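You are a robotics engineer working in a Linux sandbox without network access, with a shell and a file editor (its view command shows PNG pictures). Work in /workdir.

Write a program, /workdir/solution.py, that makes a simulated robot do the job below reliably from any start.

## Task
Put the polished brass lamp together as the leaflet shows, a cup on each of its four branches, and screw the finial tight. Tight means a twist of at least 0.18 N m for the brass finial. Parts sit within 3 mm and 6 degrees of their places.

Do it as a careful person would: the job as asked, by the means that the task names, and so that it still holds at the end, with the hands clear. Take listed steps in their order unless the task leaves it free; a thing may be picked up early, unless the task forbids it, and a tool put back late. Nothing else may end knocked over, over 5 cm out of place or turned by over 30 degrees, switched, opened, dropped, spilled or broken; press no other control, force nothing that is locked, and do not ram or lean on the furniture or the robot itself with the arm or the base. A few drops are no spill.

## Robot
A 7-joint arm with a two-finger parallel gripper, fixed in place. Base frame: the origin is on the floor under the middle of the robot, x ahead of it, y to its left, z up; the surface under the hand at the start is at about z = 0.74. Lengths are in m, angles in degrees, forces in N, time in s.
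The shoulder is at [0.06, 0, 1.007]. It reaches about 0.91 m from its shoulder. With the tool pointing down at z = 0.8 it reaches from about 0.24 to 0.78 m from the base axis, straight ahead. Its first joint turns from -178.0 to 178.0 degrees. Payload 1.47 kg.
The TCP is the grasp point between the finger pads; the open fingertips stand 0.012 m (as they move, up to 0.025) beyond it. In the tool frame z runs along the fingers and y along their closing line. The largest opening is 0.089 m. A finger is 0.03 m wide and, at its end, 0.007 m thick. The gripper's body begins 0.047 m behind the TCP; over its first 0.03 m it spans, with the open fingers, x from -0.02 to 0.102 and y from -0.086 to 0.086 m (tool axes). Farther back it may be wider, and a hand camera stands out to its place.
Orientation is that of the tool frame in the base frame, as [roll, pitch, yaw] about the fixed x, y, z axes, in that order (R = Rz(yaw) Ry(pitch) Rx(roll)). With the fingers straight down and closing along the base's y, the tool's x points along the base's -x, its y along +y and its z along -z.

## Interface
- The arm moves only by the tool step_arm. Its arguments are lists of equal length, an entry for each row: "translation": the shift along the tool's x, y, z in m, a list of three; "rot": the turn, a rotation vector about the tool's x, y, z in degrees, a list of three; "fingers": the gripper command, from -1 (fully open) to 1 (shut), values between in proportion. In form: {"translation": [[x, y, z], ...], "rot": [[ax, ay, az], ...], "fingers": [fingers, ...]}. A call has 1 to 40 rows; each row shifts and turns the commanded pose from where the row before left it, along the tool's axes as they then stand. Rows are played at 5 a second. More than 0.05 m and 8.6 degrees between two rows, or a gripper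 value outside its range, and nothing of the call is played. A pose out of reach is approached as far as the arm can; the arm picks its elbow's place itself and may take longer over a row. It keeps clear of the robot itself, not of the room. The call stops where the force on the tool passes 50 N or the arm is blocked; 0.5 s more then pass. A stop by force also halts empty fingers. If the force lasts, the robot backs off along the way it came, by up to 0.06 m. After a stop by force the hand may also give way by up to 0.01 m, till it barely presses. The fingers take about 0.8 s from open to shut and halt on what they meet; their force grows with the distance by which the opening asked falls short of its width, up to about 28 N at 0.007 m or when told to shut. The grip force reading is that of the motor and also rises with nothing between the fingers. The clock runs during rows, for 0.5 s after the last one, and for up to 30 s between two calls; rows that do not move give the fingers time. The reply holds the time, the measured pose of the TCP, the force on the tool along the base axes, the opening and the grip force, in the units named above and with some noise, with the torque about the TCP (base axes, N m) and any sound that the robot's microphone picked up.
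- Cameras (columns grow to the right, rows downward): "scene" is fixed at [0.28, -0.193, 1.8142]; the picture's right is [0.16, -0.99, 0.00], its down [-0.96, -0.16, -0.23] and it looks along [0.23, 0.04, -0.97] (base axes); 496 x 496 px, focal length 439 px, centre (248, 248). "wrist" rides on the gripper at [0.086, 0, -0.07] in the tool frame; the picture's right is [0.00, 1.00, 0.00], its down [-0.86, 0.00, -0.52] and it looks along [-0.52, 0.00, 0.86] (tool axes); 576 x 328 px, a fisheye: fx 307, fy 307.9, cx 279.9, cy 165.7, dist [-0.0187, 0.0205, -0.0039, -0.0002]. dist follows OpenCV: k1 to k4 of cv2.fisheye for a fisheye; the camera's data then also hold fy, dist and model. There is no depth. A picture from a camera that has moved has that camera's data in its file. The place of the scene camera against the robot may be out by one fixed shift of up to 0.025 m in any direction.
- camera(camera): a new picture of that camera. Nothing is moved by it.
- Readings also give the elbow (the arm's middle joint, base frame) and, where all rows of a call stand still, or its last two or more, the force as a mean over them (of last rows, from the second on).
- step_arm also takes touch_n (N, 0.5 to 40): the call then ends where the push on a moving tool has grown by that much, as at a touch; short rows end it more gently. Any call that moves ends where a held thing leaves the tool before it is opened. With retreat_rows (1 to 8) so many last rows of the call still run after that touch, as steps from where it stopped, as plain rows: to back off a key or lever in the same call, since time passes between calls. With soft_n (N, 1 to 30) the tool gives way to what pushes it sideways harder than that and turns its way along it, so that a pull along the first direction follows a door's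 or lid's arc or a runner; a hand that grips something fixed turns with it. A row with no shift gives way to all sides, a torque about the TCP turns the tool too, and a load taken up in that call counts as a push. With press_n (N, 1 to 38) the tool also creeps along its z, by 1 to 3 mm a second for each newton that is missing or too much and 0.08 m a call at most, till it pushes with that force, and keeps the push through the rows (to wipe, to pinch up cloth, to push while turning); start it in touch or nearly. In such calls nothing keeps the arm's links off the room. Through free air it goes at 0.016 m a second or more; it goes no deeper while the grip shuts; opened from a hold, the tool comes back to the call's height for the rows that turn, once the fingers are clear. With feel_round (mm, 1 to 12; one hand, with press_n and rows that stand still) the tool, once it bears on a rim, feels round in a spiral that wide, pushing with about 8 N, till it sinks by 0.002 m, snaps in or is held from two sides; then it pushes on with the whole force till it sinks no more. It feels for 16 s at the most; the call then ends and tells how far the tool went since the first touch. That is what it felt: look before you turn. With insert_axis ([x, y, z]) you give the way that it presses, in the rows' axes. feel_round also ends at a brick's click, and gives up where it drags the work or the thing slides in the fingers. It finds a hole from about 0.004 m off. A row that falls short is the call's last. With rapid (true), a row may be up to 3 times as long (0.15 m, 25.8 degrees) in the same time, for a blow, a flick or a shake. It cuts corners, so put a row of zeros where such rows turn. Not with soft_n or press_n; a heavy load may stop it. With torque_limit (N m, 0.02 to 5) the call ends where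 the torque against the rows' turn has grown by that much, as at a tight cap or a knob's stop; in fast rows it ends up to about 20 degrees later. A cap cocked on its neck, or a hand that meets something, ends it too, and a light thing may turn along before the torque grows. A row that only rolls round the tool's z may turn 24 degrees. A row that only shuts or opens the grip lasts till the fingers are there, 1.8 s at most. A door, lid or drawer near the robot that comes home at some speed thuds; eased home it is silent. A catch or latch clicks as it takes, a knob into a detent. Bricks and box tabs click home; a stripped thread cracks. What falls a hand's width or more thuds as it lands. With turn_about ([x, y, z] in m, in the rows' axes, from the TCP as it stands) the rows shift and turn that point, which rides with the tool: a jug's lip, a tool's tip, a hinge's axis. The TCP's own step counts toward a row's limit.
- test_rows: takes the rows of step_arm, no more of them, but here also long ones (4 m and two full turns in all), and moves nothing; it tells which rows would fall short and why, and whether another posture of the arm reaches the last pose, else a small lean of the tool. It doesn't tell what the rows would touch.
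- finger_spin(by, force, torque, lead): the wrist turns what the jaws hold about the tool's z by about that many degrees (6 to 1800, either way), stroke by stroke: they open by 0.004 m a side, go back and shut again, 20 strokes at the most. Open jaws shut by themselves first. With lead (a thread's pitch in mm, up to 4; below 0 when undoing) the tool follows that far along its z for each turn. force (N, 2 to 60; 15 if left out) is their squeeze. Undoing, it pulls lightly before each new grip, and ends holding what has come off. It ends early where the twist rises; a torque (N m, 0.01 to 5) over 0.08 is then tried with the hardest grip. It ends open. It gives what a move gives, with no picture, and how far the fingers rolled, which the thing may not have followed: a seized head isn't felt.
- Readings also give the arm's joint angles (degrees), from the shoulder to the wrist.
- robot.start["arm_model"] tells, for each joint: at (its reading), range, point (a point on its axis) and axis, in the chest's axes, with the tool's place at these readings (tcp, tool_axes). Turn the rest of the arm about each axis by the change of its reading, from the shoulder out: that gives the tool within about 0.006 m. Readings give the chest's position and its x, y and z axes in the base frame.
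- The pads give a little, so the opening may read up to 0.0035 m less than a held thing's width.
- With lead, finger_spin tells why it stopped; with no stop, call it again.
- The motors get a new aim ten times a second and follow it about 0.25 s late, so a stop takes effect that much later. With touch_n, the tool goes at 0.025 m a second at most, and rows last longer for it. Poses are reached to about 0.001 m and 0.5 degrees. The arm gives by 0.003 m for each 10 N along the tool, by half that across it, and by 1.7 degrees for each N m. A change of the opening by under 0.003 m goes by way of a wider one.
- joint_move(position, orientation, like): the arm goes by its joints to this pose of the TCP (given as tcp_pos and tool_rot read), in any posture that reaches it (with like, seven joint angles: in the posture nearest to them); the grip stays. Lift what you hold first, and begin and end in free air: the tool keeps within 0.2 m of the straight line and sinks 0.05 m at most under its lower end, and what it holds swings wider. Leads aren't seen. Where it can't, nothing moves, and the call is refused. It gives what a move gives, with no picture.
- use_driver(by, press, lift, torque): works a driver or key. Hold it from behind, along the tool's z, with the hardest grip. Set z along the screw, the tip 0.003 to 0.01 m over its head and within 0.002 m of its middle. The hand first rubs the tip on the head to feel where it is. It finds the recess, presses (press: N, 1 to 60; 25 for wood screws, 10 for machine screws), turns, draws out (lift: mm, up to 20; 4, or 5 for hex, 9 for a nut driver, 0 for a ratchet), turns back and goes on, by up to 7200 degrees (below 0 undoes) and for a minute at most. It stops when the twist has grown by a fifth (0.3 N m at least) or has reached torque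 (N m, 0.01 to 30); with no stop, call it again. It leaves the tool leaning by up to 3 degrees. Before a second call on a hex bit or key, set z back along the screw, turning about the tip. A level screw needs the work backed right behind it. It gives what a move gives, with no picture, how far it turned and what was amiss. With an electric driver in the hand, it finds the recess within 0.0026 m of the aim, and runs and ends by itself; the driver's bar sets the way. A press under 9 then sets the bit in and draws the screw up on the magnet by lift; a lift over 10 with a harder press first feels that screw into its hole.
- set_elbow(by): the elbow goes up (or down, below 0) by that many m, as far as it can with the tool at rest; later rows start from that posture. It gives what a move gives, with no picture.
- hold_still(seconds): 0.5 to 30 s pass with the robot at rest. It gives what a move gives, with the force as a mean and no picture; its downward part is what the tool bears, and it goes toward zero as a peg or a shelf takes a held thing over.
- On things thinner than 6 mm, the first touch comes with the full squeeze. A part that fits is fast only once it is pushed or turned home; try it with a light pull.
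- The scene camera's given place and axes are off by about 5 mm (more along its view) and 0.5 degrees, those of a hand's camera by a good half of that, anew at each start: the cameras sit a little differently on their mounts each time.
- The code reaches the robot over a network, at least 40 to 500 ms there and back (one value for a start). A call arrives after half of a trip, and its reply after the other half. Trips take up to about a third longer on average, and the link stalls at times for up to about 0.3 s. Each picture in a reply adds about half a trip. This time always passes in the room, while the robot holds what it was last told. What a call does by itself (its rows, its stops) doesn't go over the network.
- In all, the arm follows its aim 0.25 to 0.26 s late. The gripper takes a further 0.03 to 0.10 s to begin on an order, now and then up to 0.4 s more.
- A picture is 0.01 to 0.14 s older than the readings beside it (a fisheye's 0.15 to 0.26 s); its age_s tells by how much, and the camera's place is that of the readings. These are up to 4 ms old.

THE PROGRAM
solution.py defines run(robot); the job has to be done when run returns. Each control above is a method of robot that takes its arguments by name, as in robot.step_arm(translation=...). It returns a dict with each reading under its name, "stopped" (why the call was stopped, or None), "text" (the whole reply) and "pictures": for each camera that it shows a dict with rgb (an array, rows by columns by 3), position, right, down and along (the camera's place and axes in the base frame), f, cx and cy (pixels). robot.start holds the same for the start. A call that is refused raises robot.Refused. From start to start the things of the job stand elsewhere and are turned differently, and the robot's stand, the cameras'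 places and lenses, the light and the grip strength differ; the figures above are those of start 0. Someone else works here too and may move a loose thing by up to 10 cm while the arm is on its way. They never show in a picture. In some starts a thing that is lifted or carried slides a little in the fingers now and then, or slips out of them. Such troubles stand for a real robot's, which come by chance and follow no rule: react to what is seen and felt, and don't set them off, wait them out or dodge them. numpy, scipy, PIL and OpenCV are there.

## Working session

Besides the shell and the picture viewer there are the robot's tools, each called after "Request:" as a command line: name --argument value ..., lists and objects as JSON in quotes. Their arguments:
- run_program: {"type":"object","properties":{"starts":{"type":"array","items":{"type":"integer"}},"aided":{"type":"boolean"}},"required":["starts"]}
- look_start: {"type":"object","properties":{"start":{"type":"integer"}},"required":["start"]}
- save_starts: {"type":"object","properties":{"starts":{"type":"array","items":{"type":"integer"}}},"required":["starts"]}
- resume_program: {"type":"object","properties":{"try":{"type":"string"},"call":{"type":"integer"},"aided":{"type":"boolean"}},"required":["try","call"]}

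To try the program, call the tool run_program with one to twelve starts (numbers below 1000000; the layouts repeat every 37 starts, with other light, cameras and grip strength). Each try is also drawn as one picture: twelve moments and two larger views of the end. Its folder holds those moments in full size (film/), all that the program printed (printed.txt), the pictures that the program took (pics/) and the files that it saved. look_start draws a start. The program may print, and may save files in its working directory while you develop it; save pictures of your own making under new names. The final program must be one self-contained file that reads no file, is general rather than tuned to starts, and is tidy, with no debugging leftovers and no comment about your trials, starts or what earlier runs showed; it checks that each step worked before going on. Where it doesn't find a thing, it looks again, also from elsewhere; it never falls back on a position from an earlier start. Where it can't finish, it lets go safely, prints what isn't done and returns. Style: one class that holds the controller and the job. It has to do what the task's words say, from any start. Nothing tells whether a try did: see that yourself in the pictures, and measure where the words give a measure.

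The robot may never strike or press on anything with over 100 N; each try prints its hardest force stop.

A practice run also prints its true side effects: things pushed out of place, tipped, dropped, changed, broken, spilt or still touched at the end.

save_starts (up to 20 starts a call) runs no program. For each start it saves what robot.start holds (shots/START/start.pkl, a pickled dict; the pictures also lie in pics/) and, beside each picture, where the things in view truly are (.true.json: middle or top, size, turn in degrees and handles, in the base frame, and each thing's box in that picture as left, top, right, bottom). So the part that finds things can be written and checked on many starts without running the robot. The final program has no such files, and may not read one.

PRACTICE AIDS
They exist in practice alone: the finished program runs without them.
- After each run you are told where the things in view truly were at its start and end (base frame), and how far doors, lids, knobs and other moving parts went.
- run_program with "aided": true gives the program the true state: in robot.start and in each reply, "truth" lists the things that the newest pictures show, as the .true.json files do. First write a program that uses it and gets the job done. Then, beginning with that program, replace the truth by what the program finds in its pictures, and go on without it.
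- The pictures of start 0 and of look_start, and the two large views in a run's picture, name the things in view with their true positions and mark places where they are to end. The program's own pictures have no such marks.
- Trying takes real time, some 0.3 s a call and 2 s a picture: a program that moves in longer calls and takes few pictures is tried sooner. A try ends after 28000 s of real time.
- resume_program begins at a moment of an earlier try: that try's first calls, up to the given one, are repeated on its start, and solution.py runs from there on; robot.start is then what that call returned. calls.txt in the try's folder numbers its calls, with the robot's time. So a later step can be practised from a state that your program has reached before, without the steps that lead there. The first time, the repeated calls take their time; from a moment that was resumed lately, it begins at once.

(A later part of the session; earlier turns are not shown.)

```bash
cd /workdir/w; cat src/a_geometry.py src/b_shapes.py src/c_parts.py
```

```text
"""Assemble the brass lamp: find the parts with the hand camera, stack them on the rod,
plug in the branches, screw the finial tight and set a cup on each branch.

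Poses are 4 x 4 matrices in the base frame, lengths are in m (shape tables: mm), angles in degrees.
"""
import itertools
import time
from types import SimpleNamespace as Record

import cv2
import numpy as np
from scipy import ndimage
from scipy.optimize import linear_sum_assignment
from scipy.spatial import ConvexHull, cKDTree
from scipy.spatial.transform import Rotation

MM = 0.001
X, Y, Z = np.eye(3)


# ---------------------------------------------------------------- geometry

def norm(v):
    return np.sqrt(dot(v, v))


def unit(v):
    return v / np.maximum(norm(v), 1e-12)[..., None]


def dot(a, b):
    return np.einsum('...i,...i->...', a, b)


def wrap(angle):
    return (angle + 180) % 360 - 180


def heading(v):
    return np.degrees(np.arctan2(v[1], v[0]))


def pose(rotation=np.eye(3), place=(0, 0, 0)):
    T = np.eye(4)
    T[:3, :3], T[:3, 3] = rotation, place
    return T


def shift(by):
    return pose(place=by)


def turn(axis, angle=1.0, about=(0, 0, 0)):
    """Rotation by the vector axis * angle about a point."""
    R = cv2.Rodrigues(np.radians(np.asarray(axis, float) * angle))[0]
    return pose(R, about - R @ about)


def inverse(T):
    return pose(T[:3, :3].T, -T[:3, :3].T @ T[:3, 3])


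def apply(T, points):
    return np.asarray(points) @ T[:3, :3].T + T[:3, 3]


def rotation_vector(R):
    return Rotation.from_matrix(R[:3, :3]).as_rotvec(degrees=True)


def apart(A, B):
    """Distance and angle between two poses."""
    cosine = (np.sum(A[:3, :3] * B[:3, :3]) - 1) / 2
    return norm(A[:3, 3] - B[:3, 3]), np.degrees(np.arccos(np.clip(cosine, -1, 1)))


def lean(T):
    """Angle between a pose's z axis and the vertical."""
    return np.degrees(np.arccos(np.clip(T[2, 2], -1, 1)))


def without(things, gone):
    return [thing for thing in things if all(thing is not g for g in gone)]


# ---------------------------------------------------------------- shapes

def loft(loops):
    """Closed surface through a row of loops (mm): its triangles, and its edges as
    rows of start, end and the normals of the two faces that meet there."""
    v = np.asarray(loops, float) * MM
    v = np.concatenate([0 * v[:1] + v[0].mean(0), v, 0 * v[:1] + v[-1].mean(0)])
    w = np.roll(v, -1, 1)
    n = unit(np.cross(w[1:] - v[:-1], v[1:] - w[:-1]))
    faces = np.concatenate([np.stack([v[:-1], w[:-1], w[1:]], 2), np.stack([v[:-1], w[1:], v[1:]], 2)])
    edges = np.concatenate([np.stack([v[1:-1], w[1:-1], n[:-1], n[1:]], 2),
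                            np.stack([v[:-1], v[1:], n, np.roll(n, 1, 1)], 2)])
    return Record(faces=faces.reshape(-1, 3, 3), edges=edges.reshape(-1, 4, 3))


def lathe(profile, sides=32):
    """Body of revolution about z from (radius, height) pairs."""
    a = np.arange(sides) * 2 * np.pi / sides
    grow = 1 + (np.pi / sides) ** 2 / 3
    return loft([np.c_[r * grow * np.cos(a), r * grow * np.sin(a), z + 0 * a] for r, z in profile])


def box(x, y, z):
    return loft([[(x[0], y[0], h), (x[1], y[0], h), (x[1], y[1], h), (x[0], y[1], h)] for h in z])


def band(stations, half):
    """Flat bar in the x-z plane from rows of x, z of its upper and x, z of its lower edge."""
    return loft([[(c, -half, d), (c, half, d), (a, half, b), (a, -half, b)] for a, b, c, d in stations])


def placed(mesh, T):
    edges = mesh.edges @ T[:3, :3].T
    edges[:, :2] += T[:3, 3]
    return Record(faces=apply(T, mesh.faces), edges=edges)


def joined(meshes):
    return Record(faces=np.concatenate([m.faces for m in meshes]), edges=np.concatenate([m.edges for m in meshes]))


def assembly(parts):
    return joined([placed(part.kind.mesh, part.pose) for part in parts])


def cloud(mesh, spacing):
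    """Points spread over a mesh's surface."""
    sides = mesh.faces[:, 1:] - mesh.faces[:, :1]
    area = norm(np.cross(sides[:, 0], sides[:, 1])) / 2
    rng = np.random.default_rng(0)
    which = rng.choice(len(area), int(6 * area.sum() / spacing ** 2) + 1, p=area / area.sum())
    uv = rng.random((len(which), 2))
    uv = np.where(uv.sum(1, keepdims=True) > 1, 1 - uv, uv)
    points = np.r_[mesh.edges[:, 0], mesh.faces[which, 0] + np.einsum('nk,nki->ni', uv, sides[which])]
    return points[np.unique(np.round(points / spacing), axis=0, return_index=True)[1]]


# ---------------------------------------------------------------- the things of the job

def make_kind(mesh, rests, grips=(), round=True, rises=(0,)):
    """A kind of part. Rests are the ways it lies still, rises the heights over the table at which it may do so."""
    corners = mesh.edges[:, 0]
    middle = (corners.min(0) + corners.max(0)) / 2
    rests = [R @ shift(-middle) for R in rests]
    rests = [shift(-Z * apply(R, corners)[:, 2].min()) @ R for R in rests]
    return Record(mesh=mesh, points=cloud(mesh, 1.5 * MM), shell=cloud(mesh, 3.5 * MM), middle=middle, rests=rests,
                  radius=max(norm(apply(R, corners)[:, :2]).max() for R in rests), height=corners[:, 2].max(),
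                  weight=8.3e4 * np.linalg.det(mesh.faces).sum() / 6, grips=grips, round=round, rises=rises)


def make_grip(width, contact, depth, closing=Y, cost=0, play=12, approach=None):
    """Where the pads meet a part, how wide it is there, how far the fingertips go past that point, and by how much
    the open fingers are wider (mm). Grips with a cost only serve to move a part on the table, and those with an
    approach hold only if the fingers point along it."""
    return Record(width=width * MM, opened=(width + play) * MM, contact=np.multiply(contact, MM), depth=depth * MM,
                  closing=closing, cost=cost, approach=approach)


def turned_part(profile, width, contact, depth, lying=(), bore=4.7, sides=32, marks=()):
    """A round part with a bore, gripped across a width at the height of contact."""
    radius, top = profile[-1]
    hole = [(bore, top), (bore, top - 8)] if radius > 10 else []
    mesh = joined([lathe([(bore, 8), (bore, 0), *profile, *hole], sides), *marks])
    return make_kind(mesh, [turn(Y, a) for a in (0, *lying, 180)], [make_grip(width, contact * Z, depth)])


def branch_part():
    """A branch: the origin is where its peg leaves the shoulder, and x points to the cup's pin."""
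    arm = band([(-3, 5.1, 7.6, 5.1), (-2.4, 9.1, 8.9, 5.8), (5.7, 16, 13.3, 9.4), (13, 20.5, 17.3, 11.5),
                (21.9, 22.3, 21.9, 12.3), (30.9, 20.8, 26.9, 11.7), (38.4, 15.7, 31.3, 8.8), (43.1, 8.4, 34.6, 3.5),
                (46.4, 2.5, 39.1, -3.9), (52.1, -2.1, 46.9, -10.5), (58.2, -4.4, 56.2, -14.1),
                (64.5, -4.8, 65.8, -14.6), (70, -3.6, 74.5, -12.5), (72.6, -1.8, 80.6, -8.7),
                (73, -0.7, 82.8, -4.5), (73.1, 0.7, 82.8, 0.7)], 3.24)
    knob = placed(lathe([(7.15, -3.24), (7.15, 3.24)], 20), shift(np.array([26.9, 0, 27]) * MM) @ turn(X, 90))
    peg = loft([[(-w, -w, z), (w, -w, z), (w, w, z), (-w, w, z)] for w, z in [(2.4, -18.1), (3.5, -16.4), (3.5, 0.5)]])
    plate = lathe([(5.7, 0), (10, 4.9), (10.5, 5.9), (2.9, 6.1), (2.9, 13.5), (1.2, 17)], 20)
    mesh = joined([arm, knob, peg, box((-4.7, 8.1), (-4.65, 4.65), (0, 5.4)), placed(plate, shift(CUP_SEAT * [1, 0, 0]))])
    rests = [turn(Y, 4.2), turn(Y, -3.5) @ turn(X, 90.7), turn(Y, -3.5) @ turn(X, -90.7)]
    grips = [make_grip(6.5, (24, 0, 19), 11), make_grip(71.3, (55.3, 0, 19.8), 5.5, turn(Y, 28)[:3, 0], approach=Y),
             make_grip(21, (77.9, 0, 5.5), 7, X, 0.5, 8), make_grip(14.3, (27.4, 0, 30), 5, turn(Y, 10)[:3, 0], 1, 8),
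             make_grip(11.5, (39, 0, 5), 4, turn(Y, -37)[:3, 0], 1.5), make_grip(7, (0, 0, -9), 3.5, X, 1.5, 8)]
    return make_kind(mesh, rests, grips, round=False, rises=(0, 0.008, 0.016, 0.028))


TABLE = 0.74
FOOT_TOP, ROD_TOP = 34 * MM, 245 * MM
SOCKET, PEG, PIN = 18.5 * MM, 18.1 * MM, 11 * MM
CUP_SEAT = np.array([77.9, 0, 6]) * MM
KINDS = {
    'foot': make_kind(lathe([(74.3, 0), (74.8, 6.6), (71.4, 9.3), (65.2, 12.5), (44.3, 18.5), (37.3, 24.3), (21.5, 29.2),
                         (19, 34.2), (3.8, 34), (3.8, 243), (3, 245)], 64), [pose()]),
    'vase stem': turned_part([(16.9, 0), (17.2, 4), (11.6, 7.4), (20.2, 16.6), (21.2, 21.7), (19.9, 27.9), (11, 40.5),
                              (15.1, 46)], 42.5, 21.7, 14, lying=(78, 103)),
    'collar': turned_part([(19.9, 0), (27.7, 4.3), (28, 11.9), (15.7, 16)], 56, 8, 7, lying=(88,)),
    'large dish': turned_part([(31, 0), (55.1, 6.6), (66.3, 15.2), (60.5, 16.5), (58, 12), (54, 9), (45, 7), (13.4, 4.9),
                               (11.7, 22.9), (12.6, 26)], 26, 19, 7.5, sides=64),
    'beaded stem': turned_part([(11.9, 0), (16.2, 7.9), (15.9, 11), (10.2, 19.3), (16.2, 27.8), (15.9, 31.3), (12.1, 38)],
                               32.5, 29, 12, lying=(90,)),
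    'branch ring': turned_part([(23.1, 0), (28.8, 2.9), (27.1, 10.4), (28.8, 15.6), (27, 20)], 57, 10, 8.5, lying=(90,),
                               marks=[placed(box((14.8, 22.2), (-3.7, 3.7), (19, 20.05)), turn(Z, a)) for a in range(0, 360, 90)]),
    'branch': branch_part(),
    'slim stem': turned_part([(11.8, 0), (12.1, 3.8), (8.9, 6.3), (8.7, 23.6), (11.3, 26.9), (12.1, 30)],
                             24, 28.5, 7.5, lying=(90,)),
    'small dish': turned_part([(19.7, 0), (32.3, 6.1), (39, 12.7), (40, 15.7), (36.2, 15.7), (34, 10), (30, 6.5), (13.3, 5),
                               (11.7, 17.3), (12.6, 20)], 25.5, 15, 7, sides=48),
    'finial': turned_part([(13.6, 0), (14, 15.3), (8.4, 19.2), (15.4, 26.7), (16.1, 32.8), (13.6, 39.8), (4.2, 52), (1.8, 60)],
                          32, 31, 14, lying=(86,), bore=4),
    'cup': turned_part([(8.9, 0), (11.1, 1.7), (7.1, 8), (7.7, 12.3), (18, 17.7), (20.2, 21.6), (22.6, 28.2), (23.1, 29),
                        (20.4, 29), (16, 21), (8, 19)], 46, 28.5, 15, lying=(65.6,), bore=3.5),
}
RACK_SOCKETS = np.array([(-31.5, y, 32) for y in (-69, -23, 23, 69)]) * MM
RACK = joined([box((-65, 65), (-95, 95), (0, 10)), box((-43, -20), (-95, 95), (9, 32)), box((21, 42), (-95, 95), (9, 17))])
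LEAFLET = loft([[(0, y, 0), (139, y, 265), (192, y, 0)] for y in (-211, 211)])
ROBOT_BASE = placed(lathe([(65, 0), (65, 330)]), shift([0.06, 0, TABLE]))
STEPS = ['vase stem', 'collar', 'large dish', 'beaded stem', 'branch ring', *['branch'] * 4,
         'slim stem', 'small dish', 'finial', *['cup'] * 4]
```

```bash
cd /workdir/w; cat src/d_vision.py src/e_search.py
```

```text
# ---------------------------------------------------------------- vision

def table_colour(pictures):
    """Colour of the grey table, the commonest dark and dull thing in view."""
    pixels = np.concatenate([cv2.blur(p['rgb'], (5, 5))[:200:4, ::4].reshape(-1, 3) for p in pictures]).astype(float)
    light = pixels.mean(1)
    return np.median(pixels[(np.ptp(pixels, axis=1) < 0.4 * light) & (light < np.median(light))], 0)


def make_view(picture, grey, fingers):
    """A hand-camera picture with its colours balanced and sorted by material, and the fingers' mesh in it."""
    colour = cv2.GaussianBlur((picture['rgb'] * grey.mean() / grey).astype(np.float32), (0, 0), 0.7)
    red, green, blue = colour.transpose(2, 0, 1)
    light = colour.mean(2) / np.float32(grey.mean())
    brass = np.clip(((green - 0.4 * red - 0.6 * blue) / (green + 20) - 0.04) / 0.12, 0, 1) * (red > 0.9 * green)
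    wood = np.clip(((red - green) / (red + 20) - 0.07) / 0.06, 0, 1) * (1 - brass)
    paper = np.clip((light - 1.7) / 0.4, 0, 1) * (1 - wood)
    layers = np.dstack([colour, brass])
    slope = np.dstack([cv2.Scharr(layers, -1, 1, 0, scale=1 / 32), cv2.Scharr(layers, -1, 0, 1, scale=1 / 32)])
    axes = Rotation.from_matrix(np.transpose([picture['right'], picture['down'], picture['along']])).as_matrix()
    view = Record(given=pose(axes, picture['position']), lens=np.array([picture['f'], picture['fy']]),
                  centre=np.array([picture['cx'], picture['cy']]), dist=picture['dist'], fingers=fingers.faces,
                  light=light, brass=brass, wood=wood, paper=paper, slope=slope, free=np.ones_like(brass))
    set_mount(view, np.zeros(7))
    cover(view, fingers, 3)
    return view


def set_mount(view, mount):
    """Correct a view for the camera's shift, turn (radians) and relative error of focal length."""
    view.camera = view.given @ shift(mount[:3]) @ turn(np.degrees(mount[3:6]))
    view.focal = view.lens * (1 + mount[6])


def silhouette(view, mesh, margin=0):
    """Mask of the pixels that a mesh covers, grown by a margin."""
    mask = np.zeros(view.brass.shape, np.uint8)
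    w = np.linspace(0, 1, 6)[:-1, None, None, None]
    rims = (mesh.faces * (1 - w) + np.roll(mesh.faces, -1, 1) * w).transpose(1, 2, 0, 3).reshape(len(mesh.faces), -1, 3)
    for rim in np.round(project(view, rims) * 4).astype(np.int32):
        cv2.fillPoly(mask, [rim], 1, shift=2)
    return cv2.dilate(mask, np.ones((2 * margin + 1,) * 2, np.uint8))


def cover(view, mesh, margin=2):
    """Mark the pixels of a mesh as accounted for."""
    view.free = view.free * (1 - silhouette(view, mesh, margin))


def project(view, points):
    """Pixels of base-frame points in a fisheye picture."""
    c = (points - view.camera[:3, 3]) @ view.camera[:3, :3]
    r = np.maximum(np.hypot(c[..., 0], c[..., 1]), 1e-9)
    angle = np.minimum(np.arctan2(r, c[..., 2]), 1.5)
    bent = angle * np.polyval([*view.dist[::-1], 1], angle ** 2)
    return view.centre + view.focal * c[..., :2] * (bent / r)[..., None]


def in_frame(view, pixels, margin=2):
    return ((pixels > margin) & (pixels < np.array(view.brass.shape[::-1]) - 1 - margin)).all(-1)


def sample(image, pixels):
    """Values of an image at an (n, m, 2) array of pixels, 0 outside it."""
    return cv2.remap(image, pixels.astype(np.float32), None, cv2.INTER_LINEAR)


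def nearness(faces, eye, points):
    """For each line of sight: the point's distance over that of the first face hit, 0 for no hit."""
    v = faces - eye
    normal = np.cross(v[:, 1] - v[:, 0], v[:, 2] - v[:, 0])
    volume = dot(normal, v[:, 0])
    v, normal, volume = (a[volume < -1e-15] for a in (v, normal, volume))
    corners, rays = unit(v), points - eye
    middle = unit(corners.sum(1))
    i, j = np.nonzero(middle @ unit(rays).T >= dot(corners, middle[:, None]).min(1, initial=1)[:, None])
    hit = (dot(np.cross(v, np.roll(v, -1, 1))[i], rays[j][:, None]) <= 0).all(1)
    result = np.zeros(len(points))
    np.maximum.at(result, j[hit], (dot(normal[i], rays[j]) / volume[i])[hit])
    return result


def contour(mesh, T, view, others=(), count=250):
    """Points on the edges of a mesh that a view shows, in the mesh's frame, with the edges'
    directions (the body lies to their left) and whether they are on its outline."""
    eye = apply(inverse(T), view.camera[:3, 3])
    a, b, n1, n2 = mesh.edges.transpose(1, 0, 2)
    front1, front2 = dot(eye - a, n1) > 0, dot(eye - a, n2) > 0
    keep = np.flatnonzero((front1 != front2) | (front1 & (dot(n1, n2) < 0.55)))
    keep = keep[dot(np.cross(n1[keep], n2[keep]), (b - a)[keep]) < 0]
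    a, along, rim = a[keep], (b - a)[keep], (front1 != front2)[keep]
    across = np.cross(unit(a - eye), along) / norm(a - eye)[:, None]
    ends = np.cumsum(norm(across)) * view.focal[0]
    step = max(2.0, ends[-1] / (2 * count))
    s = np.arange(step / 2, ends[-1], step)
    i = np.searchsorted(ends, s)
    t = 1 - (ends[i] - s) / (norm(across[i]) * view.focal[0])
    points, rim = a[i] + t[:, None] * along[i], rim[i]
    side = np.sign(dot(across[i], (n1 + n2)[keep][i]))[:, None]
    probes = points + unit(across[i]) * side * rim[:, None] * 0.4 * MM
    near = nearness(mesh.faces, eye, probes)
    seen = (near < 1 + MM / norm(points - eye)) & in_frame(view, project(view, apply(T, points)))
    other = nearness(np.concatenate([view.fingers, *others]), view.camera[:3, 3], apply(T, probes))
    seen &= other < 1.01
    near = np.maximum(near, other)
    return Record(points=points[seen], along=(unit(along[i]) * side)[seen], outer=(rim & (near == 0))[seen],
                  share=seen.mean() if len(seen) else 0, step=step, edge=keep[i][seen], t=t[seen])


def contour_pixels(line, T, view):
    """Pixels of a contour and its outward normals in the picture."""
    pixels = project(view, apply(T, line.points))
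    tangent = unit(project(view, apply(T, line.points + 0.1 * MM * line.along)) - pixels)
    return pixels, np.c_[-tangent[:, 1], tangent[:, 0]]


def find_edges(view, pixels, normals, outer, reach):
    """Offset along each normal to the likeliest edge in the picture, and how clear that edge is (0 to 1)."""
    s = np.arange(-reach - 1, reach + 1.1, 0.5)
    spots = pixels[:, None] + normals[:, None] * s[:, None]
    slope = sample(view.slope, spots).reshape(len(pixels), len(s), 2, 4)
    across = np.einsum('nsdc,nd->nsc', slope, normals)
    along = np.einsum('nsdc,nd->nsc', slope, normals[:, ::-1] * [1, -1])
    strength = norm(across[..., :3])
    clear = strength / (strength + 4) * strength ** 2 / (strength ** 2 + 3 * norm(along[..., :3]) ** 2 + 1e-9)
    fading = ndimage.maximum_filter1d(np.clip(-across[..., 3] / 0.1, 0, 1), 5, axis=1)
    merit = clear * np.where(outer[:, None], 0.35 + 0.65 * fading, 1) * np.exp(-0.7 * (s / reach) ** 2)
    peak = (strength[:, 1:-1] >= strength[:, :-2]) & (strength[:, 1:-1] > strength[:, 2:])
    rows = np.arange(len(pixels))
    k = np.argmax(merit[:, 1:-1] * peak, 1) + 1
    before, at, after = strength[rows, k - 1], strength[rows, k], strength[rows, k + 1]
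    fine = 0.25 * (after - before) / np.maximum(2 * at - before - after, 1e-6)
    return s[k] + np.clip(fine, -0.25, 0.25), clear[rows, k] * peak[rows, k - 1]


def edge_terms(line, T, view, reach):
    """Residuals (px) and weights of a contour, its base-frame points, and each residual's gradient by its point."""
    pixels, normals = contour_pixels(line, T, view)
    offset, clear = find_edges(view, pixels, normals, line.outer, reach)
    points = apply(T, line.points)
    gradient = dot(project(view, points[:, None] + 0.1 * MM * np.eye(3)) - pixels[:, None], normals[:, None]) / (0.1 * MM)
    weight = clear * np.where(line.outer, 1, 0.6) / (1 + (offset / (0.25 * reach)) ** 2)
    return Record(offset=offset, clear=clear, weight=weight, points=points, gradient=gradient)


def fit(mesh, T, views, slack, reaches=(8, 5, 3, 2), others=(), axes=np.eye(3), pivot=None):
    """Move a mesh onto the edges that the views show. The slack tells how far its pose may be out:
    three shifts (mm) and three turns about the given axes through the pivot."""
    prior = 1 / np.r_[np.multiply(slack[:3], MM), np.radians(slack[3:])] ** 2
    pivot = mesh.faces.mean((0, 1)) if pivot is None else pivot
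    moved = np.zeros(6)
    for reach in reaches:
        centre = apply(T, pivot)
        H, g = np.diag(prior), -prior * moved
        for view in views:
            line = contour(mesh, T, view, others)
            if len(line.points) > 5:
                e = edge_terms(line, T, view, reach)
                J = np.c_[e.gradient @ axes, np.cross(e.points - centre, e.gradient) @ axes]
                H, g = H + J.T @ (J * e.weight[:, None]), g + J.T @ (e.weight * e.offset)
        step = np.linalg.solve(H, g)
        moved += step
        T = shift(axes @ step[:3]) @ turn(axes @ np.degrees(step[3:]), 1, centre) @ T
    return T


def agreement(mesh, T, views, others=(), sides=1.0):
    """How well the views bear out a brass mesh at a pose (0 to 1), and the length of edge (px) that they show.
    Edges that run up the picture count by the weight given for sides."""
    marks, length = 0, 0
    for view in views:
        line = contour(mesh, T, view, others)
        if len(line.points) > 5:
            pixels, normals = contour_pixels(line, T, view)
            offset, clear = find_edges(view, pixels, normals, line.outer, 3)
            inside = sample(view.brass, pixels[:, None] - normals[:, None] * [[1.5], [3]]).max(1)
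            weight = line.step * np.interp(abs(normals[:, 1]), (0.1, 0.5), (sides, 1))
            marks += weight @ (clear * np.exp(-(offset / 1.2) ** 2) * (0.3 + 0.7 * inside))
            length += weight.sum()
    return marks / (length + 10), length


def refit_held(hold, tool, view, others):
    """Pose of a part in the fingers, and how well a view bears it out. It is taken to
    have slid or turned between the pads only where that fits clearly better."""
    mesh, T, contact = hold.kind.mesh, tool @ hold.pose, hold.grip.contact

    def refit(guess, slack, reaches):
        guess = fit(mesh, guess, [view], slack, reaches, others, tool[:3, :3], contact)
        return guess, agreement(mesh, guess, [view], others, 0.15)[0]

    best = refit(T, (1, 0.5, 1, 1, 1, 1) if hold.kind.round else (0.2, 0.4, 0.2, 0.5, 0.15, 0.5), (4, 3, 2))
    bar = max(best[1] + (0.03 if hold.kind.round else 0.08), 0.3)
    for (x, z), angle in itertools.product([(0, 0), (0, 5), (0, -4), (4, 2), (-4, 2), (0, 10)], (0, -10, 10)):
        if best[1] > 0.55:
            break
        guess = shift(tool[:3, :3] @ (x, 0, z) * MM) @ turn(tool[:3, 1], angle, apply(T, contact)) @ T
        guess, quality = refit(guess, (2, 0.5, 3, 1.5, 3, 1.5), (9, 5, 3, 2))
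        if (merit := quality - 0.003 * apart(guess, T)[1]) > bar:
            best, bar = (guess, quality), merit
    return best


def calibrate(mount, sightings, reach):
    """One step of the joint fit of the camera's mount and the places of things that stand on the table.
    Sightings pair each such thing with the views that show it."""
    prior = 1 / np.array([3 * MM] * 3 + [0.006] * 3 + [0.006]) ** 2
    H = np.diag(np.r_[prior, np.full(2 * len(sightings), 1 / 0.01 ** 2)])
    g = np.r_[-prior * mount, np.zeros(2 * len(sightings))]
    for k, (part, views) in enumerate(sightings):
        index = np.r_[:7, 7 + 2 * k, 8 + 2 * k]
        for view in views:
            set_mount(view, mount)
            line = contour(part.kind.mesh, part.pose, view)
            if len(line.points) > 5:
                e = edge_terms(line, part.pose, view, reach)
                pixels, normals = contour_pixels(line, part.pose, view)
                R, eye = view.camera[:3, :3], view.camera[:3, 3]
                J = np.c_[-e.gradient @ R, -np.cross(e.points - eye, e.gradient) @ R,
                          dot(pixels - view.centre, normals), e.gradient[:, :2]]
                H[np.ix_(index, index)] += J.T @ (J * e.weight[:, None])
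                g[index] += J.T @ (e.weight * e.offset)
    step = np.linalg.solve(H, g)
    for (part, _), by in zip(sightings, step[7:].reshape(-1, 2)):
        part.pose = shift([*by, 0]) @ part.pose
    return mount + step[:7]

# ---------------------------------------------------------------- finding things

def level_grid(xs, ys, z):
    return np.stack(np.broadcast_arrays(xs[:, None], ys[None], z), -1)


def overhead(views, material, grid):
    """Share of the views that show a material at each point of a grid."""
    total, weights = 0, 0
    for view in views:
        pixels = project(view, grid)
        weight = sample(view.free, pixels) * np.exp(-(norm(grid - view.camera[:3, 3]) / 0.6) ** 4)
        total, weights = total + weight * sample(getattr(view, material), pixels), weights + weight
    return total / (weights + 0.05)


def find_fixture(views, material, footprint):
    """Pose of the rack or the leaflet, from a rectangle (mm) of its material with bare table around it."""
    xs, ys, cell = np.arange(0.1, 1.3, 0.005), np.arange(-0.9, 0.9, 0.005), 0.005
    image = (2 * overhead(views, material, level_grid(xs, ys, TABLE + 0.005)) - 1).astype(np.float32)
    (x0, x1), (y0, y1) = np.multiply(footprint, MM)
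    half = int(np.hypot(x1, y1) / cell) + 8
    local = level_grid(*[np.arange(-half, half + 1) * cell] * 2, 0)
    found = []
    for yaw in range(0, 360, 4):
        x, y, _ = apply(turn(Z, -yaw), local).transpose(2, 0, 1)
        gap = np.maximum(np.maximum(x0 - x, x - x1), np.maximum(y0 - y, y - y1))
        template = ((-0.03 < gap) & (gap < 0)) * 1.0 - ((0 < gap) & (gap < 0.03) & (x < x1))
        score = cv2.filter2D(image, -1, template.astype(np.float32), borderType=cv2.BORDER_REPLICATE)
        i, j = np.unravel_index(score.argmax(), score.shape)
        found.append((score[i, j], shift([xs[i], ys[j], TABLE]) @ turn(Z, yaw)))
    return max(found, key=lambda f: f[0])[1]


def find_leaflet(views):
    return placed(LEAFLET, find_fixture(views, 'paper', ((0, 100), (-211, 211))))


def find_rack(views):
    """The rack, turned so that its sockets fall on dark spots."""
    T = find_fixture(views, 'wood', ((-65, 65), (-95, 95)))
    close = best_views(views, T[:3, 3])
    poses = [fit(RACK, T @ turn(Z, a), close, (10, 10, 0.01, 0.01, 0.01, 4), (8, 5, 3)) for a in (0, 180)]
    return placed(RACK, min(poses, key=lambda T: sum(
        sample(cv2.erode(v.light, np.ones((3, 3))), project(v, apply(T, RACK_SOCKETS))[None]).sum() for v in close)))


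def large_discs(views, count=3):
    """Middles of the widest patches of brass on the table."""
    grid = level_grid(np.arange(0.1, 1, 0.004), np.arange(-0.8, 0.8, 0.004), TABLE + 0.008)
    radius = norm(level_grid(*[np.arange(-22, 23) * 0.004] * 2, 0))
    score = cv2.filter2D(overhead(views, 'brass', grid), -1, (radius < 0.075) - 0.5 * (radius < 0.088))
    for _ in range(count):
        middle = grid[np.unravel_index(score.argmax(), score.shape)]
        score[norm(grid - middle) < 0.1] = -np.inf
        yield np.array([*middle[:2], TABLE])


def best_views(views, point, count=4):
    """The nearest views in which a point and its surroundings are not hidden."""
    ring = point + np.array([[0, 0, 0], X, -X, Y, -Y]) * 0.025
    merit = np.array([sample(v.free, project(v, ring)[None]).mean() / norm(v.camera[:3, 3] - point) ** 2 for v in views])
    return [views[i] for i in np.argsort(-merit)[:count] if merit[i] > 0.3 * merit.max()]


def rough_pose(kind, rest, views, seed, window=18, cell=2 * MM):
    """The pose near a seed in which a kind's silhouettes cover the most brass and the least else, with its score."""
    half = int(kind.radius / cell) + 12
    span = np.arange(-half - window, half + window + 1) * cell
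    grid = level_grid(seed[0] + span, seed[1] + span, seed[2])
    images = [sample(v.free * (2 * v.brass - 1), project(v, grid)) for v in views]
    cells = level_grid(*[np.arange(2.0 * window + 1)] * 2, 0)[..., :2]
    best = (-np.inf, None)
    for yaw in range(0, 360, 10 if not kind.round else 20 if 10 < lean(rest) < 170 else 360):
        T = shift([*seed[:2], TABLE]) @ turn(Z, yaw) @ rest
        points, scores = apply(T, kind.points), 0
        for view, image in zip(views, images):
            eye = view.camera[:3, 3]
            shadow = eye[:2] + (points[:, :2] - eye[:2]) * ((seed[2] - eye[2]) / (points[:, 2:] - eye[2]))
            index = np.round((shadow - seed[:2]) / cell).astype(int) + half
            template = np.zeros((2 * half + 1,) * 2, np.float32)
            template[tuple(index[((index >= 0) & (index <= 2 * half)).all(1)].T)] = 1
            match = cv2.matchTemplate(image, template, cv2.TM_CCORR)
            slant = (seed - eye)[:2] / (eye - seed)[2] / cell
            scores += np.array([sample(match, (cells + slant * rise)[..., ::-1]) for rise in kind.rises]) / len(views)
        k, i, j = np.unravel_index(scores.argmax(), scores.shape)
        if scores[k, i, j] > best[0]:
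            best = (scores[k, i, j], shift([(i - window) * cell, (j - window) * cell, kind.rises[k]]) @ T)
    return best


def settle(kind, T, views, others=(), reaches=(6, 4, 3, 2)):
    """Refine the pose of a loose part. One that is not square on the table may be propped on something."""
    spin = 0.05 if kind is not KINDS['branch ring'] and kind.round and abs(T[2, 2]) > 0.99 else 10
    if not kind.round or np.greater(apart(T, rested(kind, T)), (MM, 1)).any():
        T = fit(kind.mesh, T, views, (5, 5, 3, 6, 6, spin), reaches, others, pivot=kind.middle)
        if np.greater(apart(T, rested(kind, T)), (5 * MM, 4)).any():
            return T
    return fit(kind.mesh, rested(kind, T), views, (5, 5, 0.02, 0.05, 0.05, spin), reaches, others, pivot=kind.middle)


def nearest_rest(kind, T):
    return min(kind.rests, key=lambda R: abs(lean(R) - lean(T)) if kind.round else norm(R[2, :3] - T[2, :3]))


def rested(kind, T):
    """The nearest pose in which a part lies still on the table."""
    rest = nearest_rest(kind, T)
    if kind.round and 10 < lean(rest) < 170:
        rest = rest @ turn(Z, heading(rest[2]) - heading(T[2]))
    return shift([*apply(T, kind.middle)[:2], TABLE]) @ turn(Z, heading((T @ inverse(rest))[:, 0])) @ rest


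def identify(names, views, seed):
    """What the brass at a seed may be: for the likely kinds, the best pose and the evidence for it."""
    found, most = {}, 25
    for lying in (False, True):
        if any(f.quality > 0.5 for f in found.values()):
            break
        rough = [(*rough_pose(KINDS[name], rest, views, seed), name) for name in names
                 for rest in KINDS[name].rests if (10 < lean(rest) < 170) == lying]
        rough.sort(key=lambda r: -r[0])
        for score, T, name in rough[:6]:
            most = max(most, score)
            if score > 0.7 * most:
                kind = KINDS[name]
                if name == 'branch ring':
                    T = max((T @ turn(Z, a) for a in range(0, 90, 15)), key=lambda T: agreement(kind.mesh, T, views)[0])
                T = settle(kind, T, views)
                quality, length = agreement(kind.mesh, T, views)
                evidence = (quality - 0.2) * length * (0.8 if kind.round and lean(T) > 10 else 1)
                if name not in found or evidence > found[name].evidence:
                    found[name] = Record(name=name, kind=kind, pose=T, quality=quality, evidence=evidence, cover=score)
    return {name: f for name, f in found.items() if f.cover > 0.7 * most and f.evidence > 0}


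def find_parts(views, names):
    """Account for the brass in the views, the largest patch first. Yields the candidates for each thing found."""
    xs, ys = np.arange(0.05, 1.05, 0.003), np.arange(-0.85, 0.9, 0.003)
    grids = [level_grid(xs, ys, TABLE + z) for z in (0.008, 0.028)]
    share = np.array([overhead(views, 'brass', grid) for grid in grids])
    for _ in range(40):
        labels, count = ndimage.label(ndimage.maximum_filter(share.max(0), 3) > 0.6)
        areas = np.bincount(labels[share.max(0) > 0.6], minlength=1)
        if areas.max() < 12:
            return
        patch = labels == areas.argmax()
        inner = ndimage.distance_transform_edt(patch)
        seed = np.mean(grids, 0)[inner > 0.7 * inner.max()].mean(0)
        distance = norm((grids[0] - seed)[..., :2])
        close = best_views(views, seed, 3)
        found = identify(names, close, seed) if close else {}
        if not found:
            share[:, patch & (distance < 0.05)] = 0
            continue
        yield found
        best = max(found.values(), key=lambda f: f.evidence)
        for view in views:
            cover(view, placed(best.kind.mesh, best.pose))
        near = np.ix_((distance < 0.12).any(1), (distance < 0.12).any(0))
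        for layer, grid in zip(share, grids):
            layer[near] = np.minimum(layer[near], overhead(views, 'brass', grid[near]))


def name_parts(things, wanted):
    """Give the wanted names to the things that fit them best. The others are kept as nameless obstacles."""
    parts = [max(found.values(), key=lambda f: f.evidence) for found in things]
    merit = np.array([[found[name].evidence / best.evidence + found[name].quality if name in found else -1 for name in wanted]
                      for found, best in zip(things, parts)]).reshape(len(things), len(wanted))
    names = {i: wanted[j] for i, j in zip(*linear_sum_assignment(-merit)) if merit[i, j] > 0.6}
    return [things[i][names[i]] if i in names else Record(name=None, kind=part.kind, pose=part.pose)
            for i, part in enumerate(parts)]
```

```bash
cd /workdir/w; cat src/f_arm.py src/g_plan.py
```

```text
# ---------------------------------------------------------------- the hand and the arm

OPEN = 0.0886
SHOULDER = np.array([0.06, 0, 1.007])
EASY_RANGE = np.array([[-160, -105, -90, 36, -120, -60, -160], [160, 110, 90, 200, 120, 160, 160]])


def fingertip(width):
    """How far the fingertips stand beyond the TCP at an opening."""
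    return 0.012 + 0.055 * (np.sqrt(1 - (0.6448 - (OPEN - width) / 0.11) ** 2) - 0.7643)


def finger_mesh(width):
    y, z = width / 2 / MM, fingertip(width) / MM
    finger = loft([[(-15.5, y, h), (15.5, y, h), (15.5, y + thick, h), (-15.5, y + thick, h)]
                   for h, thick in [(z - 65, 24), (z - 42, 13), (z - 22, 11), (z - 18, 7), (z - 1, 6.5)]])
    return joined([finger, placed(finger, turn(Z, 180))])


def hand_boxes(width, opened):
    """Boxes (low and high corner; y stands for both sides) that hold the hand while it goes between two openings."""
    y, wide, z = width / 2 / MM, opened / 2 / MM, fingertip(width) / MM
    return MM * np.array([[(-15.5, y + 1.5, z - 20), (15.5, wide + 7, z)],
                          [(-16, y + 1.5, z - 42), (16, wide + 13, z - 20)],
                          [(-20, y, -47), (20, wide + 28, z - 42)],
                          [(-25, -99, -120), (25, max(wide + 47, 57), -42)],
                          [(-45, -99, -155), (45, 62, -62)],
                          [(-63, -99, -125), (0, 45, -75)],
                          [(20, -99, -135), (108, 28, -56)]])


def hand_corners(boxes):
    return np.array([c for low, high in boxes for c in itertools.product((low[0], high[0]), (-high[1], high[1]), (low[2], high[2]))])


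def hand_gap(tool, boxes, points):
    """Distance from the hand to the nearest of some points."""
    x, y, z = tool[:3, :3].T @ points.T - (tool[:3, 3] @ tool[:3, :3])[:, None]
    y = abs(y)
    near = (x > -0.075) & (x < 0.12) & (y < 0.105) & (z > -0.165) & (z < 0.04)
    low, high = boxes.transpose(1, 2, 0)[..., None]
    squares = sum((np.clip(c[near], a, b) - c[near]) ** 2 for c, a, b in zip((x, y, z), low, high))
    return np.sqrt(squares.min(initial=1))


def arm_gap(bones, tree):
    """Distance from the forearm and the wrist, given by the points that join them, to the table and to a point tree."""
    points = np.linspace(bones[:, :-1], bones[:, 1:], 8).reshape(-1, 3)
    return min(points[:, 2].min() - TABLE, tree.query(points, distance_upper_bound=0.08)[0].min()) - 0.062


def make_arm(start):
    """The arm's kinematics in the base frame."""
    model, chest = start['arm_model'], pose(np.transpose(start['chest axes']), start['chest position'])
    return Record(at=np.array(model['at']), limits=np.transpose(model['range']), points=apply(chest, model['point']),
                  axes=unit(model['axis'] @ chest[:3, :3].T), tool=chest @ pose(np.transpose(model['tool_axes']), model['tcp']))


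def forward(arm, q):
    """Joint axes, points on them, and the tool's axes and place, for rows of joint angles."""
    R, p, axes, points = np.tile(np.eye(3), (len(q), 1, 1)), np.zeros((len(q), 3)), [], []
    for k in range(7):
        axes.append(R @ arm.axes[k])
        points.append(R @ arm.points[k] + p)
        by = Rotation.from_rotvec(axes[k] * np.radians(q[:, k:k + 1] - arm.at[k])).as_matrix()
        R, p = by @ R, points[k] + dot(by, (p - points[k])[:, None])
    return np.stack(axes, 1), np.stack(points, 1), R @ arm.tool[:3, :3], R @ arm.tool[:3, 3] + p


def postures(arm, tools):
    """Elbow-up postures for tool poses: their strain (infinite if out of reach), joint angles and outer bones."""
    tools = np.array(tools)
    q = np.array([[c[0], 20, 0, 100, 0, 60, -c[5]] for c in map(polar, tools)])
    give = np.array([1, 1, 0.02, 1, 1, 1, 1])
    for _ in range(24):
        axes, points, R, p = forward(arm, q)
        twist = Rotation.from_matrix(tools[:, :3, :3] @ R.transpose(0, 2, 1)).as_rotvec()
        error = np.c_[tools[:, :3, 3] - p, 0.2 * twist]
        if norm(error).max() < MM:
            break
        J = np.concatenate([np.cross(axes, p[:, None] - points), 0.2 * axes], 2)
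        pull = np.linalg.solve(J.transpose(0, 2, 1) @ (J * give[:, None]) + 1e-4 * np.eye(6), error[..., None])
        step = np.degrees(give * (J @ pull)[..., 0])
        q = np.clip(q + step / np.maximum(abs(step).max(1, keepdims=True) / 25, 1), *arm.limits)
    spare = np.minimum(q - EASY_RANGE[0], EASY_RANGE[1] - q).min(1)
    strain = (np.clip(30 - spare, 0, None) / 30) ** 2 + 0.5 * np.exp(-(q[:, 5] / 20) ** 2)
    back = tools[:, :3, 3, None] - tools[:, :3, 2, None] * [0.247, 0.15]
    return (np.where((norm(error) < MM) & (spare > 0), strain, np.inf), q,
            np.concatenate([points[:, [3, 5]], back.transpose(0, 2, 1)], 1))


def polar(T):
    """A tool pose as azimuth, radius and height about the shoulder, two tilts, and the spin about its own axis."""
    p = T[:3, 3] - SHOULDER
    R = turn(Z, -heading(p))[:3, :3] @ T[:3, :3]
    tilt = unit(np.array([R[1, 2], -R[0, 2], 0])) * (180 - lean(R))
    return np.array([heading(p), norm(p[:2]), p[2], *tilt[:2], heading(turn(-tilt)[:3, :3] @ R[:, 0])])


def from_polar(azimuth, radius, height, roll, pitch, spin):
    return (shift(SHOULDER) @ turn(Z, azimuth) @ shift([radius, 0, height])
            @ turn([roll, pitch, 0]) @ turn(Z, spin) @ turn(X, 180))


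def within_reach(T):
    """The pose itself, or the first one toward the robot that leaves the elbow bent."""
    for _ in range(40):
        wrist = T[:3, 3] - 0.247 * T[:3, 2] - SHOULDER
        along = wrist @ T[:3, 2]
        if np.hypot(along, norm(wrist - along * T[:3, 2]) - 0.076) < 0.632:
            break
        T = shift(-0.01 * unit(wrist * [1, 1, 0])) @ T
    return T


def straight(A, B, step=0.04, angle=7.0):
    """Poses from A (left out) to B along a line."""
    distance, between = apart(A, B)
    count = int(max(distance / step, between / angle)) + 1
    rotation = rotation_vector(inverse(A) @ B)
    return [shift(t * (B - A)[:3, 3]) @ A @ turn(rotation, t) for t in np.arange(1, count + 1) / count]


def swing(A, B):
    """Poses from A (left out) to B round the robot; the wrist never spins through its far side."""
    a, b = polar(A), polar(B)
    count = int(max(abs(b - a) / (4, 0.03, 0.03, 5, 5, 7))) + 1
    return [within_reach(from_polar(*a + t * (b - a))) for t in np.arange(1, count) / count] + [B]


# ---------------------------------------------------------------- planning

SLIDING_PITCHES = (-42, -49)


def make_hold(kind, grip, in_tool):
    """A part in the fingers: its pose in the tool frame, and the room that the hand takes up."""
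    boxes = hand_boxes(grip.width, grip.opened)
    return Record(kind=kind, grip=grip, pose=in_tool, boxes=boxes, corners=hand_corners(boxes))


def pitch(hold):
    """How far the hand leans over the upright part; the camera is on top where it is positive."""
    return np.degrees(np.arctan2(hold.pose[0, 2], -hold.pose[2, 2]))


def pitched(hold, angle):
    """The hold after the hand has pivoted about the pads' contact to a pitch."""
    return make_hold(hold.kind, hold.grip, turn(Y, pitch(hold) - angle, apply(hold.pose, hold.grip.contact)) @ hold.pose)


def tool_at(hold, goal, above):
    """The tool pose that has the held part a height above its goal."""
    return shift(Z * above) @ goal.base.pose @ goal.offset @ inverse(hold.pose)


def pivot_height(hold, goal):
    """The lowest height over its seat at which the rod, sticking through a part, is still short of the palm."""
    return goal.travel - hold.grip.contact[2] - apply(hold.pose, hold.grip.contact)[2] - 0.047 + 15 * MM


def rise(tool, points, level):
    """Poses from a tool pose (left out) upward until points that ride with the tool are all above a level."""
    by = max(level - apply(tool, points)[:, 2].min(), 0)
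    return [within_reach(T) for T in straight(tool, shift(Z * by) @ tool, 0.03)]


def laden(hold):
    return np.r_[hold.corners, apply(hold.pose, hold.kind.shell)]


def way_out(tool, hold):
    """Poses that draw the open fingers off a part and above whatever stands on the table."""
    back = tool @ shift(-Z * 0.04)
    return straight(tool, back, 0.02) + rise(back, hold.corners, TABLE + 0.068)


def route_cost(world, tools, hold, loaded=False):
    """Cost of passing through tool poses; infinite where they are out of reach or too near anything."""
    gap = 1
    for tool in tools:
        gap = min(gap, hand_gap(tool, hold.boxes, world.points))
        if loaded:
            gap = min(gap, world.tree.query(apply(tool @ hold.pose, hold.kind.shell[::3]), distance_upper_bound=0.02)[0].min() - 2 * MM)
        if gap < 1.5 * MM or apply(tool, hold.corners)[:, 2].min() < TABLE + 0.8 * MM:
            return np.inf
    strain, _, bones = postures(world.arm, tools)
    if arm_gap(bones, world.tree) < 5 * MM:
        return np.inf
    return strain.max() + 1.5 * max(1 - gap / 0.008, 0) ** 2


def grasp_options(part):
    """Cost, grip and tool poses (the firmest first) for each direction from which a part may be taken."""
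    axis = part.pose[:3, 2]
    for grip in part.kind.grips:
        if not part.kind.round:
            lines = [part.pose[:3, :3] @ grip.closing]
        elif abs(axis[2]) > 0.8:
            lines = [unit(np.cross(axis, turn(Z, a)[:3, 0])) for a in range(0, 180, 15)]
        else:
            lines = [unit(np.cross(axis, Z))]
        for y in (sign * line for line in lines for sign in (1, -1) if abs(line[2]) < 0.5):
            z, tilts = unit(y[2] * y - Z), (0, 10, -10, 20, -20, 28, -28, 35, -35, 42, -42, 50, 58)
            offsets = list(itertools.product((1, 0.75, 0.55, 0.4), (0, 8, -8, 12, -12)[:5 if grip.cost else 3]))
            if grip.approach is not None:
                z = part.pose[:3, :3] @ grip.approach
                z, tilts, offsets = -np.sign(z[2]) * z, [0] * int(abs(z[2]) > 0.85), [(1, 0), (0.85, 0), (0.7, 0)]
            square = pose(np.transpose([np.cross(y, z), y, z]), apply(part.pose, grip.contact))
            blind = not part.kind.round and square[:3, 0] @ part.pose[:3, 0] < -0.7
            for tilt in tilts:
                tools = [((side / 15) ** 2 + 1.5 * (1 - share), square @ turn(Y, tilt)
                          @ shift([(side if tilt >= 0 else -side) * MM, 0, max(share * grip.depth, 2.5 * MM) - fingertip(grip.width)]))
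                         for share, side in offsets]
                yield grip.cost + abs(tilt) / 100 + (tilt / 50) ** 2 + 0.7 * blind, grip, tools


def grasps(world, part):
    """The grasps that fit between a part's neighbours and are within reach, the best first."""
    near = world.points[norm(world.points - part.pose[:3, 3]) < 0.3]
    own, found = apply(part.pose, part.kind.points[::2]), []
    for cost, grip, tools in grasp_options(part):
        hold = make_hold(part.kind, grip, None)
        for extra, tool in tools:
            if (apply(tool, hold.corners)[:, 2].min() > TABLE + 0.9 * MM and hand_gap(tool, hold.boxes, own) > 0.3 * MM
                    and (gap := hand_gap(tool, hold.boxes, near)) > 1.5 * MM):
                hold.pose = inverse(tool) @ part.pose
                found.append(Record(tool=tool, hold=hold, cost=cost + extra + max(1 - gap / 0.008, 0) + abs(polar(tool)[5]) / 500))
                break
    for grasp, strain in zip(found, postures(world.arm, [g.tool for g in found])[0] if found else []):
        grasp.cost += strain + sum(2 for T in world.failed if np.less(apart(T, grasp.tool), (0.03, 25)).all())
    return sorted((g for g in found if g.cost < np.inf), key=lambda g: g.cost)


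def plan_placing(world, hold, goals):
    """The best way to bring a held part to one of some goals and get the hand clear again, or None."""
    options = [Record(goal=goal, pitch=angle, last=pitched(hold, angle) if angle else hold, cost=goal.cost + 0.4 * bool(angle))
               for goal in goals for angle in (None, *goal.pitches) if lean(hold.pose) > 180 - goal.lean_limit and not (goal.travel and hold.grip.cost)]
    options = [o for o in options if hand_gap(tool_at(o.last, o.goal, 0), hold.boxes, world.points) > 1.5 * MM]
    if not options:
        return None
    seats = [tool_at(o.last, o.goal, 0) for o in options]
    for option, seat, strain in zip(options, seats, postures(world.arm, seats)[0]):
        option.cost += abs(polar(seat)[5]) / 500 + ((180 - lean(seat)) / 90) ** 2
        option.least = option.cost + strain
    best = None
    for option in sorted(options, key=lambda o: o.least)[:12]:
        if option.least > (best.cost - 0.1 if best else 1e9):
            break
        goal, last = option.goal, option.last
        standoff, seat = tool_at(hold, goal, goal.travel + goal.standoff), tool_at(last, goal, 0)
        option.way_in = rise(standoff, laden(hold), world.level)[::-1] + [standoff]
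        level = max(pivot_height(hold, goal), 0) if option.pitch else 0
        turning = [tool_at(pitched(hold, a), goal, level) for a in np.linspace(pitch(hold), pitch(last), 5)]
        out = way_out(seat, hold)
        down = straight(standoff, turning[0], 0.02) + turning + straight(turning[-1], seat, 0.03)
        option.cost += max(route_cost(world, option.way_in, hold, True),
                           route_cost(world, down + out + rise(out[-1], hold.corners, world.level), hold))
        if option.cost < (best.cost if best else np.inf):
            best = option
    return best


def plan_transfer(world, part, goals):
    """The best grasp of a part from which it can be brought to one of some goals, or None."""
    best, placings = None, {}
    for grasp in grasps(world, part):
        if best and grasp.cost > best.cost - 0.5:
            break
        hold = grasp.hold
        key = tuple(np.round(hold.pose[:3, 2 * part.kind.round:] * ([20] * (3 - 2 * part.kind.round) + [400])).flat)
        if key not in placings:
            placings[key] = plan_placing(world, hold, goals)
        if placings[key] is None or best and grasp.cost + placings[key].cost > best.cost:
            continue
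        out, grasp.placing = way_out(grasp.tool, hold), placings[key]
        grasp.way_in = rise(out[-1], hold.corners, world.level)[::-1] + out[-1:]
        lift = rise(grasp.tool, laden(hold), world.level)
        grasp.cost += grasp.placing.cost + 0.5 * max(route_cost(world, out + grasp.way_in, hold),
                                                     route_cost(world, lift[1:], hold, True))
        if grasp.cost < (best.cost if best else np.inf):
            best = grasp
    return best


def make_goal(base, offset, travel=0.0, standoff=0.03, pitches=(), lean_limit=180, cost=0):
    """A pose for a part, given relative to a base part; it is reached by a travel straight down."""
    return Record(base=base, offset=offset, travel=travel, standoff=standoff, pitches=pitches, lean_limit=lean_limit, cost=cost)


def lamp_goals(lamp, name):
    """The places on the lamp, as it stands, where a part of this name may go."""
    taken = [part.goal for part in lamp if part.name == name]
    if name == 'branch':
        ring = next(part for part in lamp if part.name == 'branch ring')
        sockets = [turn(Z, a) @ shift([SOCKET, 0, 0.02]) for a in range(0, 360, 90)]
        return [make_goal(ring, socket, PEG, 0.045) for socket in sockets if not any(np.allclose(socket, g.offset) for g in taken)]
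    yaws = [turn(Z, a) for a in range(0, 360, 15)]
    if name == 'cup':
        return [make_goal(part, shift(CUP_SEAT) @ yaw, PIN, 0.04) for part in lamp
                if part.name == 'branch' and not any(g.base is part for g in taken) for yaw in yaws]
    seat = FOOT_TOP + sum(KINDS[n].height for n in STEPS[:STEPS.index(name)] if n != 'branch')
    limits = {'lean_limit': 4} if name == 'finial' else {'pitches': SLIDING_PITCHES}
    radial = heading(lamp[0].pose[:3, 3] - SHOULDER)
    return [make_goal(lamp[0], shift(Z * seat) @ yaw, ROD_TOP - seat, 0.02, **limits,
                      cost=(name == 'branch ring') * (((heading(yaw[:, 0]) - radial) % 90 - 45) / 45) ** 2) for yaw in yaws]


def lamp_to_come(lamp, name):
    """The lamp as it will stand once the parts of a name are on it, with its crown at two turns."""
    parts = list(lamp)
    for step in STEPS[len(lamp) - 1:STEPS.index(name) + STEPS.count(name)]:
        goal = lamp_goals(parts, step)[0]
        parts.append(Record(name=step, kind=KINDS[step], goal=goal, pose=goal.base.pose @ goal.offset))
    return parts + [Record(kind=part.kind, pose=turn(Z, 45, lamp[0].pose[:3, 3]) @ part.pose)
                    for part in parts[len(lamp):] if part.name in ('branch', 'cup')]


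def table_goals(world, outline, rest):
    """Free places within an outline on the table where a part may be left at rest, its top away from the robot."""
    spots = level_grid(np.arange(0, 0.7, 0.02), np.arange(-0.6, 0.7, 0.02), TABLE).reshape(-1, 3)
    spots = spots[(spots[:, :2] @ outline[:, :2].T + outline[:, 2] < -0.02).all(1)]
    room = cKDTree(world.points[:, :2]).query(spots[:, :2])[0]
    cost = np.clip(0.13 - room, 0, 1) * 20 + (norm((spots - SHOULDER)[:, :2]) - 0.43) ** 2 * 60
    goals = []
    for _ in range(3):
        spot, yaws = spots[cost.argmin()], range(0, 360, 30)
        for T in (shift(spot) @ turn(Z, a) @ rest for a in yaws):
            goals.append(make_goal(Record(pose=T), pose(), cost=cost.min() + norm(T[:2, 2]) - T[:2, 2] @ unit(spot[:2])))
        cost[norm(spots - spot) < 0.08] = np.inf
    return goals


def make_world(arm, things, fixtures, failed=()):
    """What the hand must keep clear of, the level above all of it, and grasps that have not worked."""
    points = np.concatenate([apply(t.pose, t.kind.shell) for t in things] + fixtures)
    return Record(arm=arm, points=points, tree=cKDTree(points), level=points[:, 2].max() + 0.02, failed=failed)
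```

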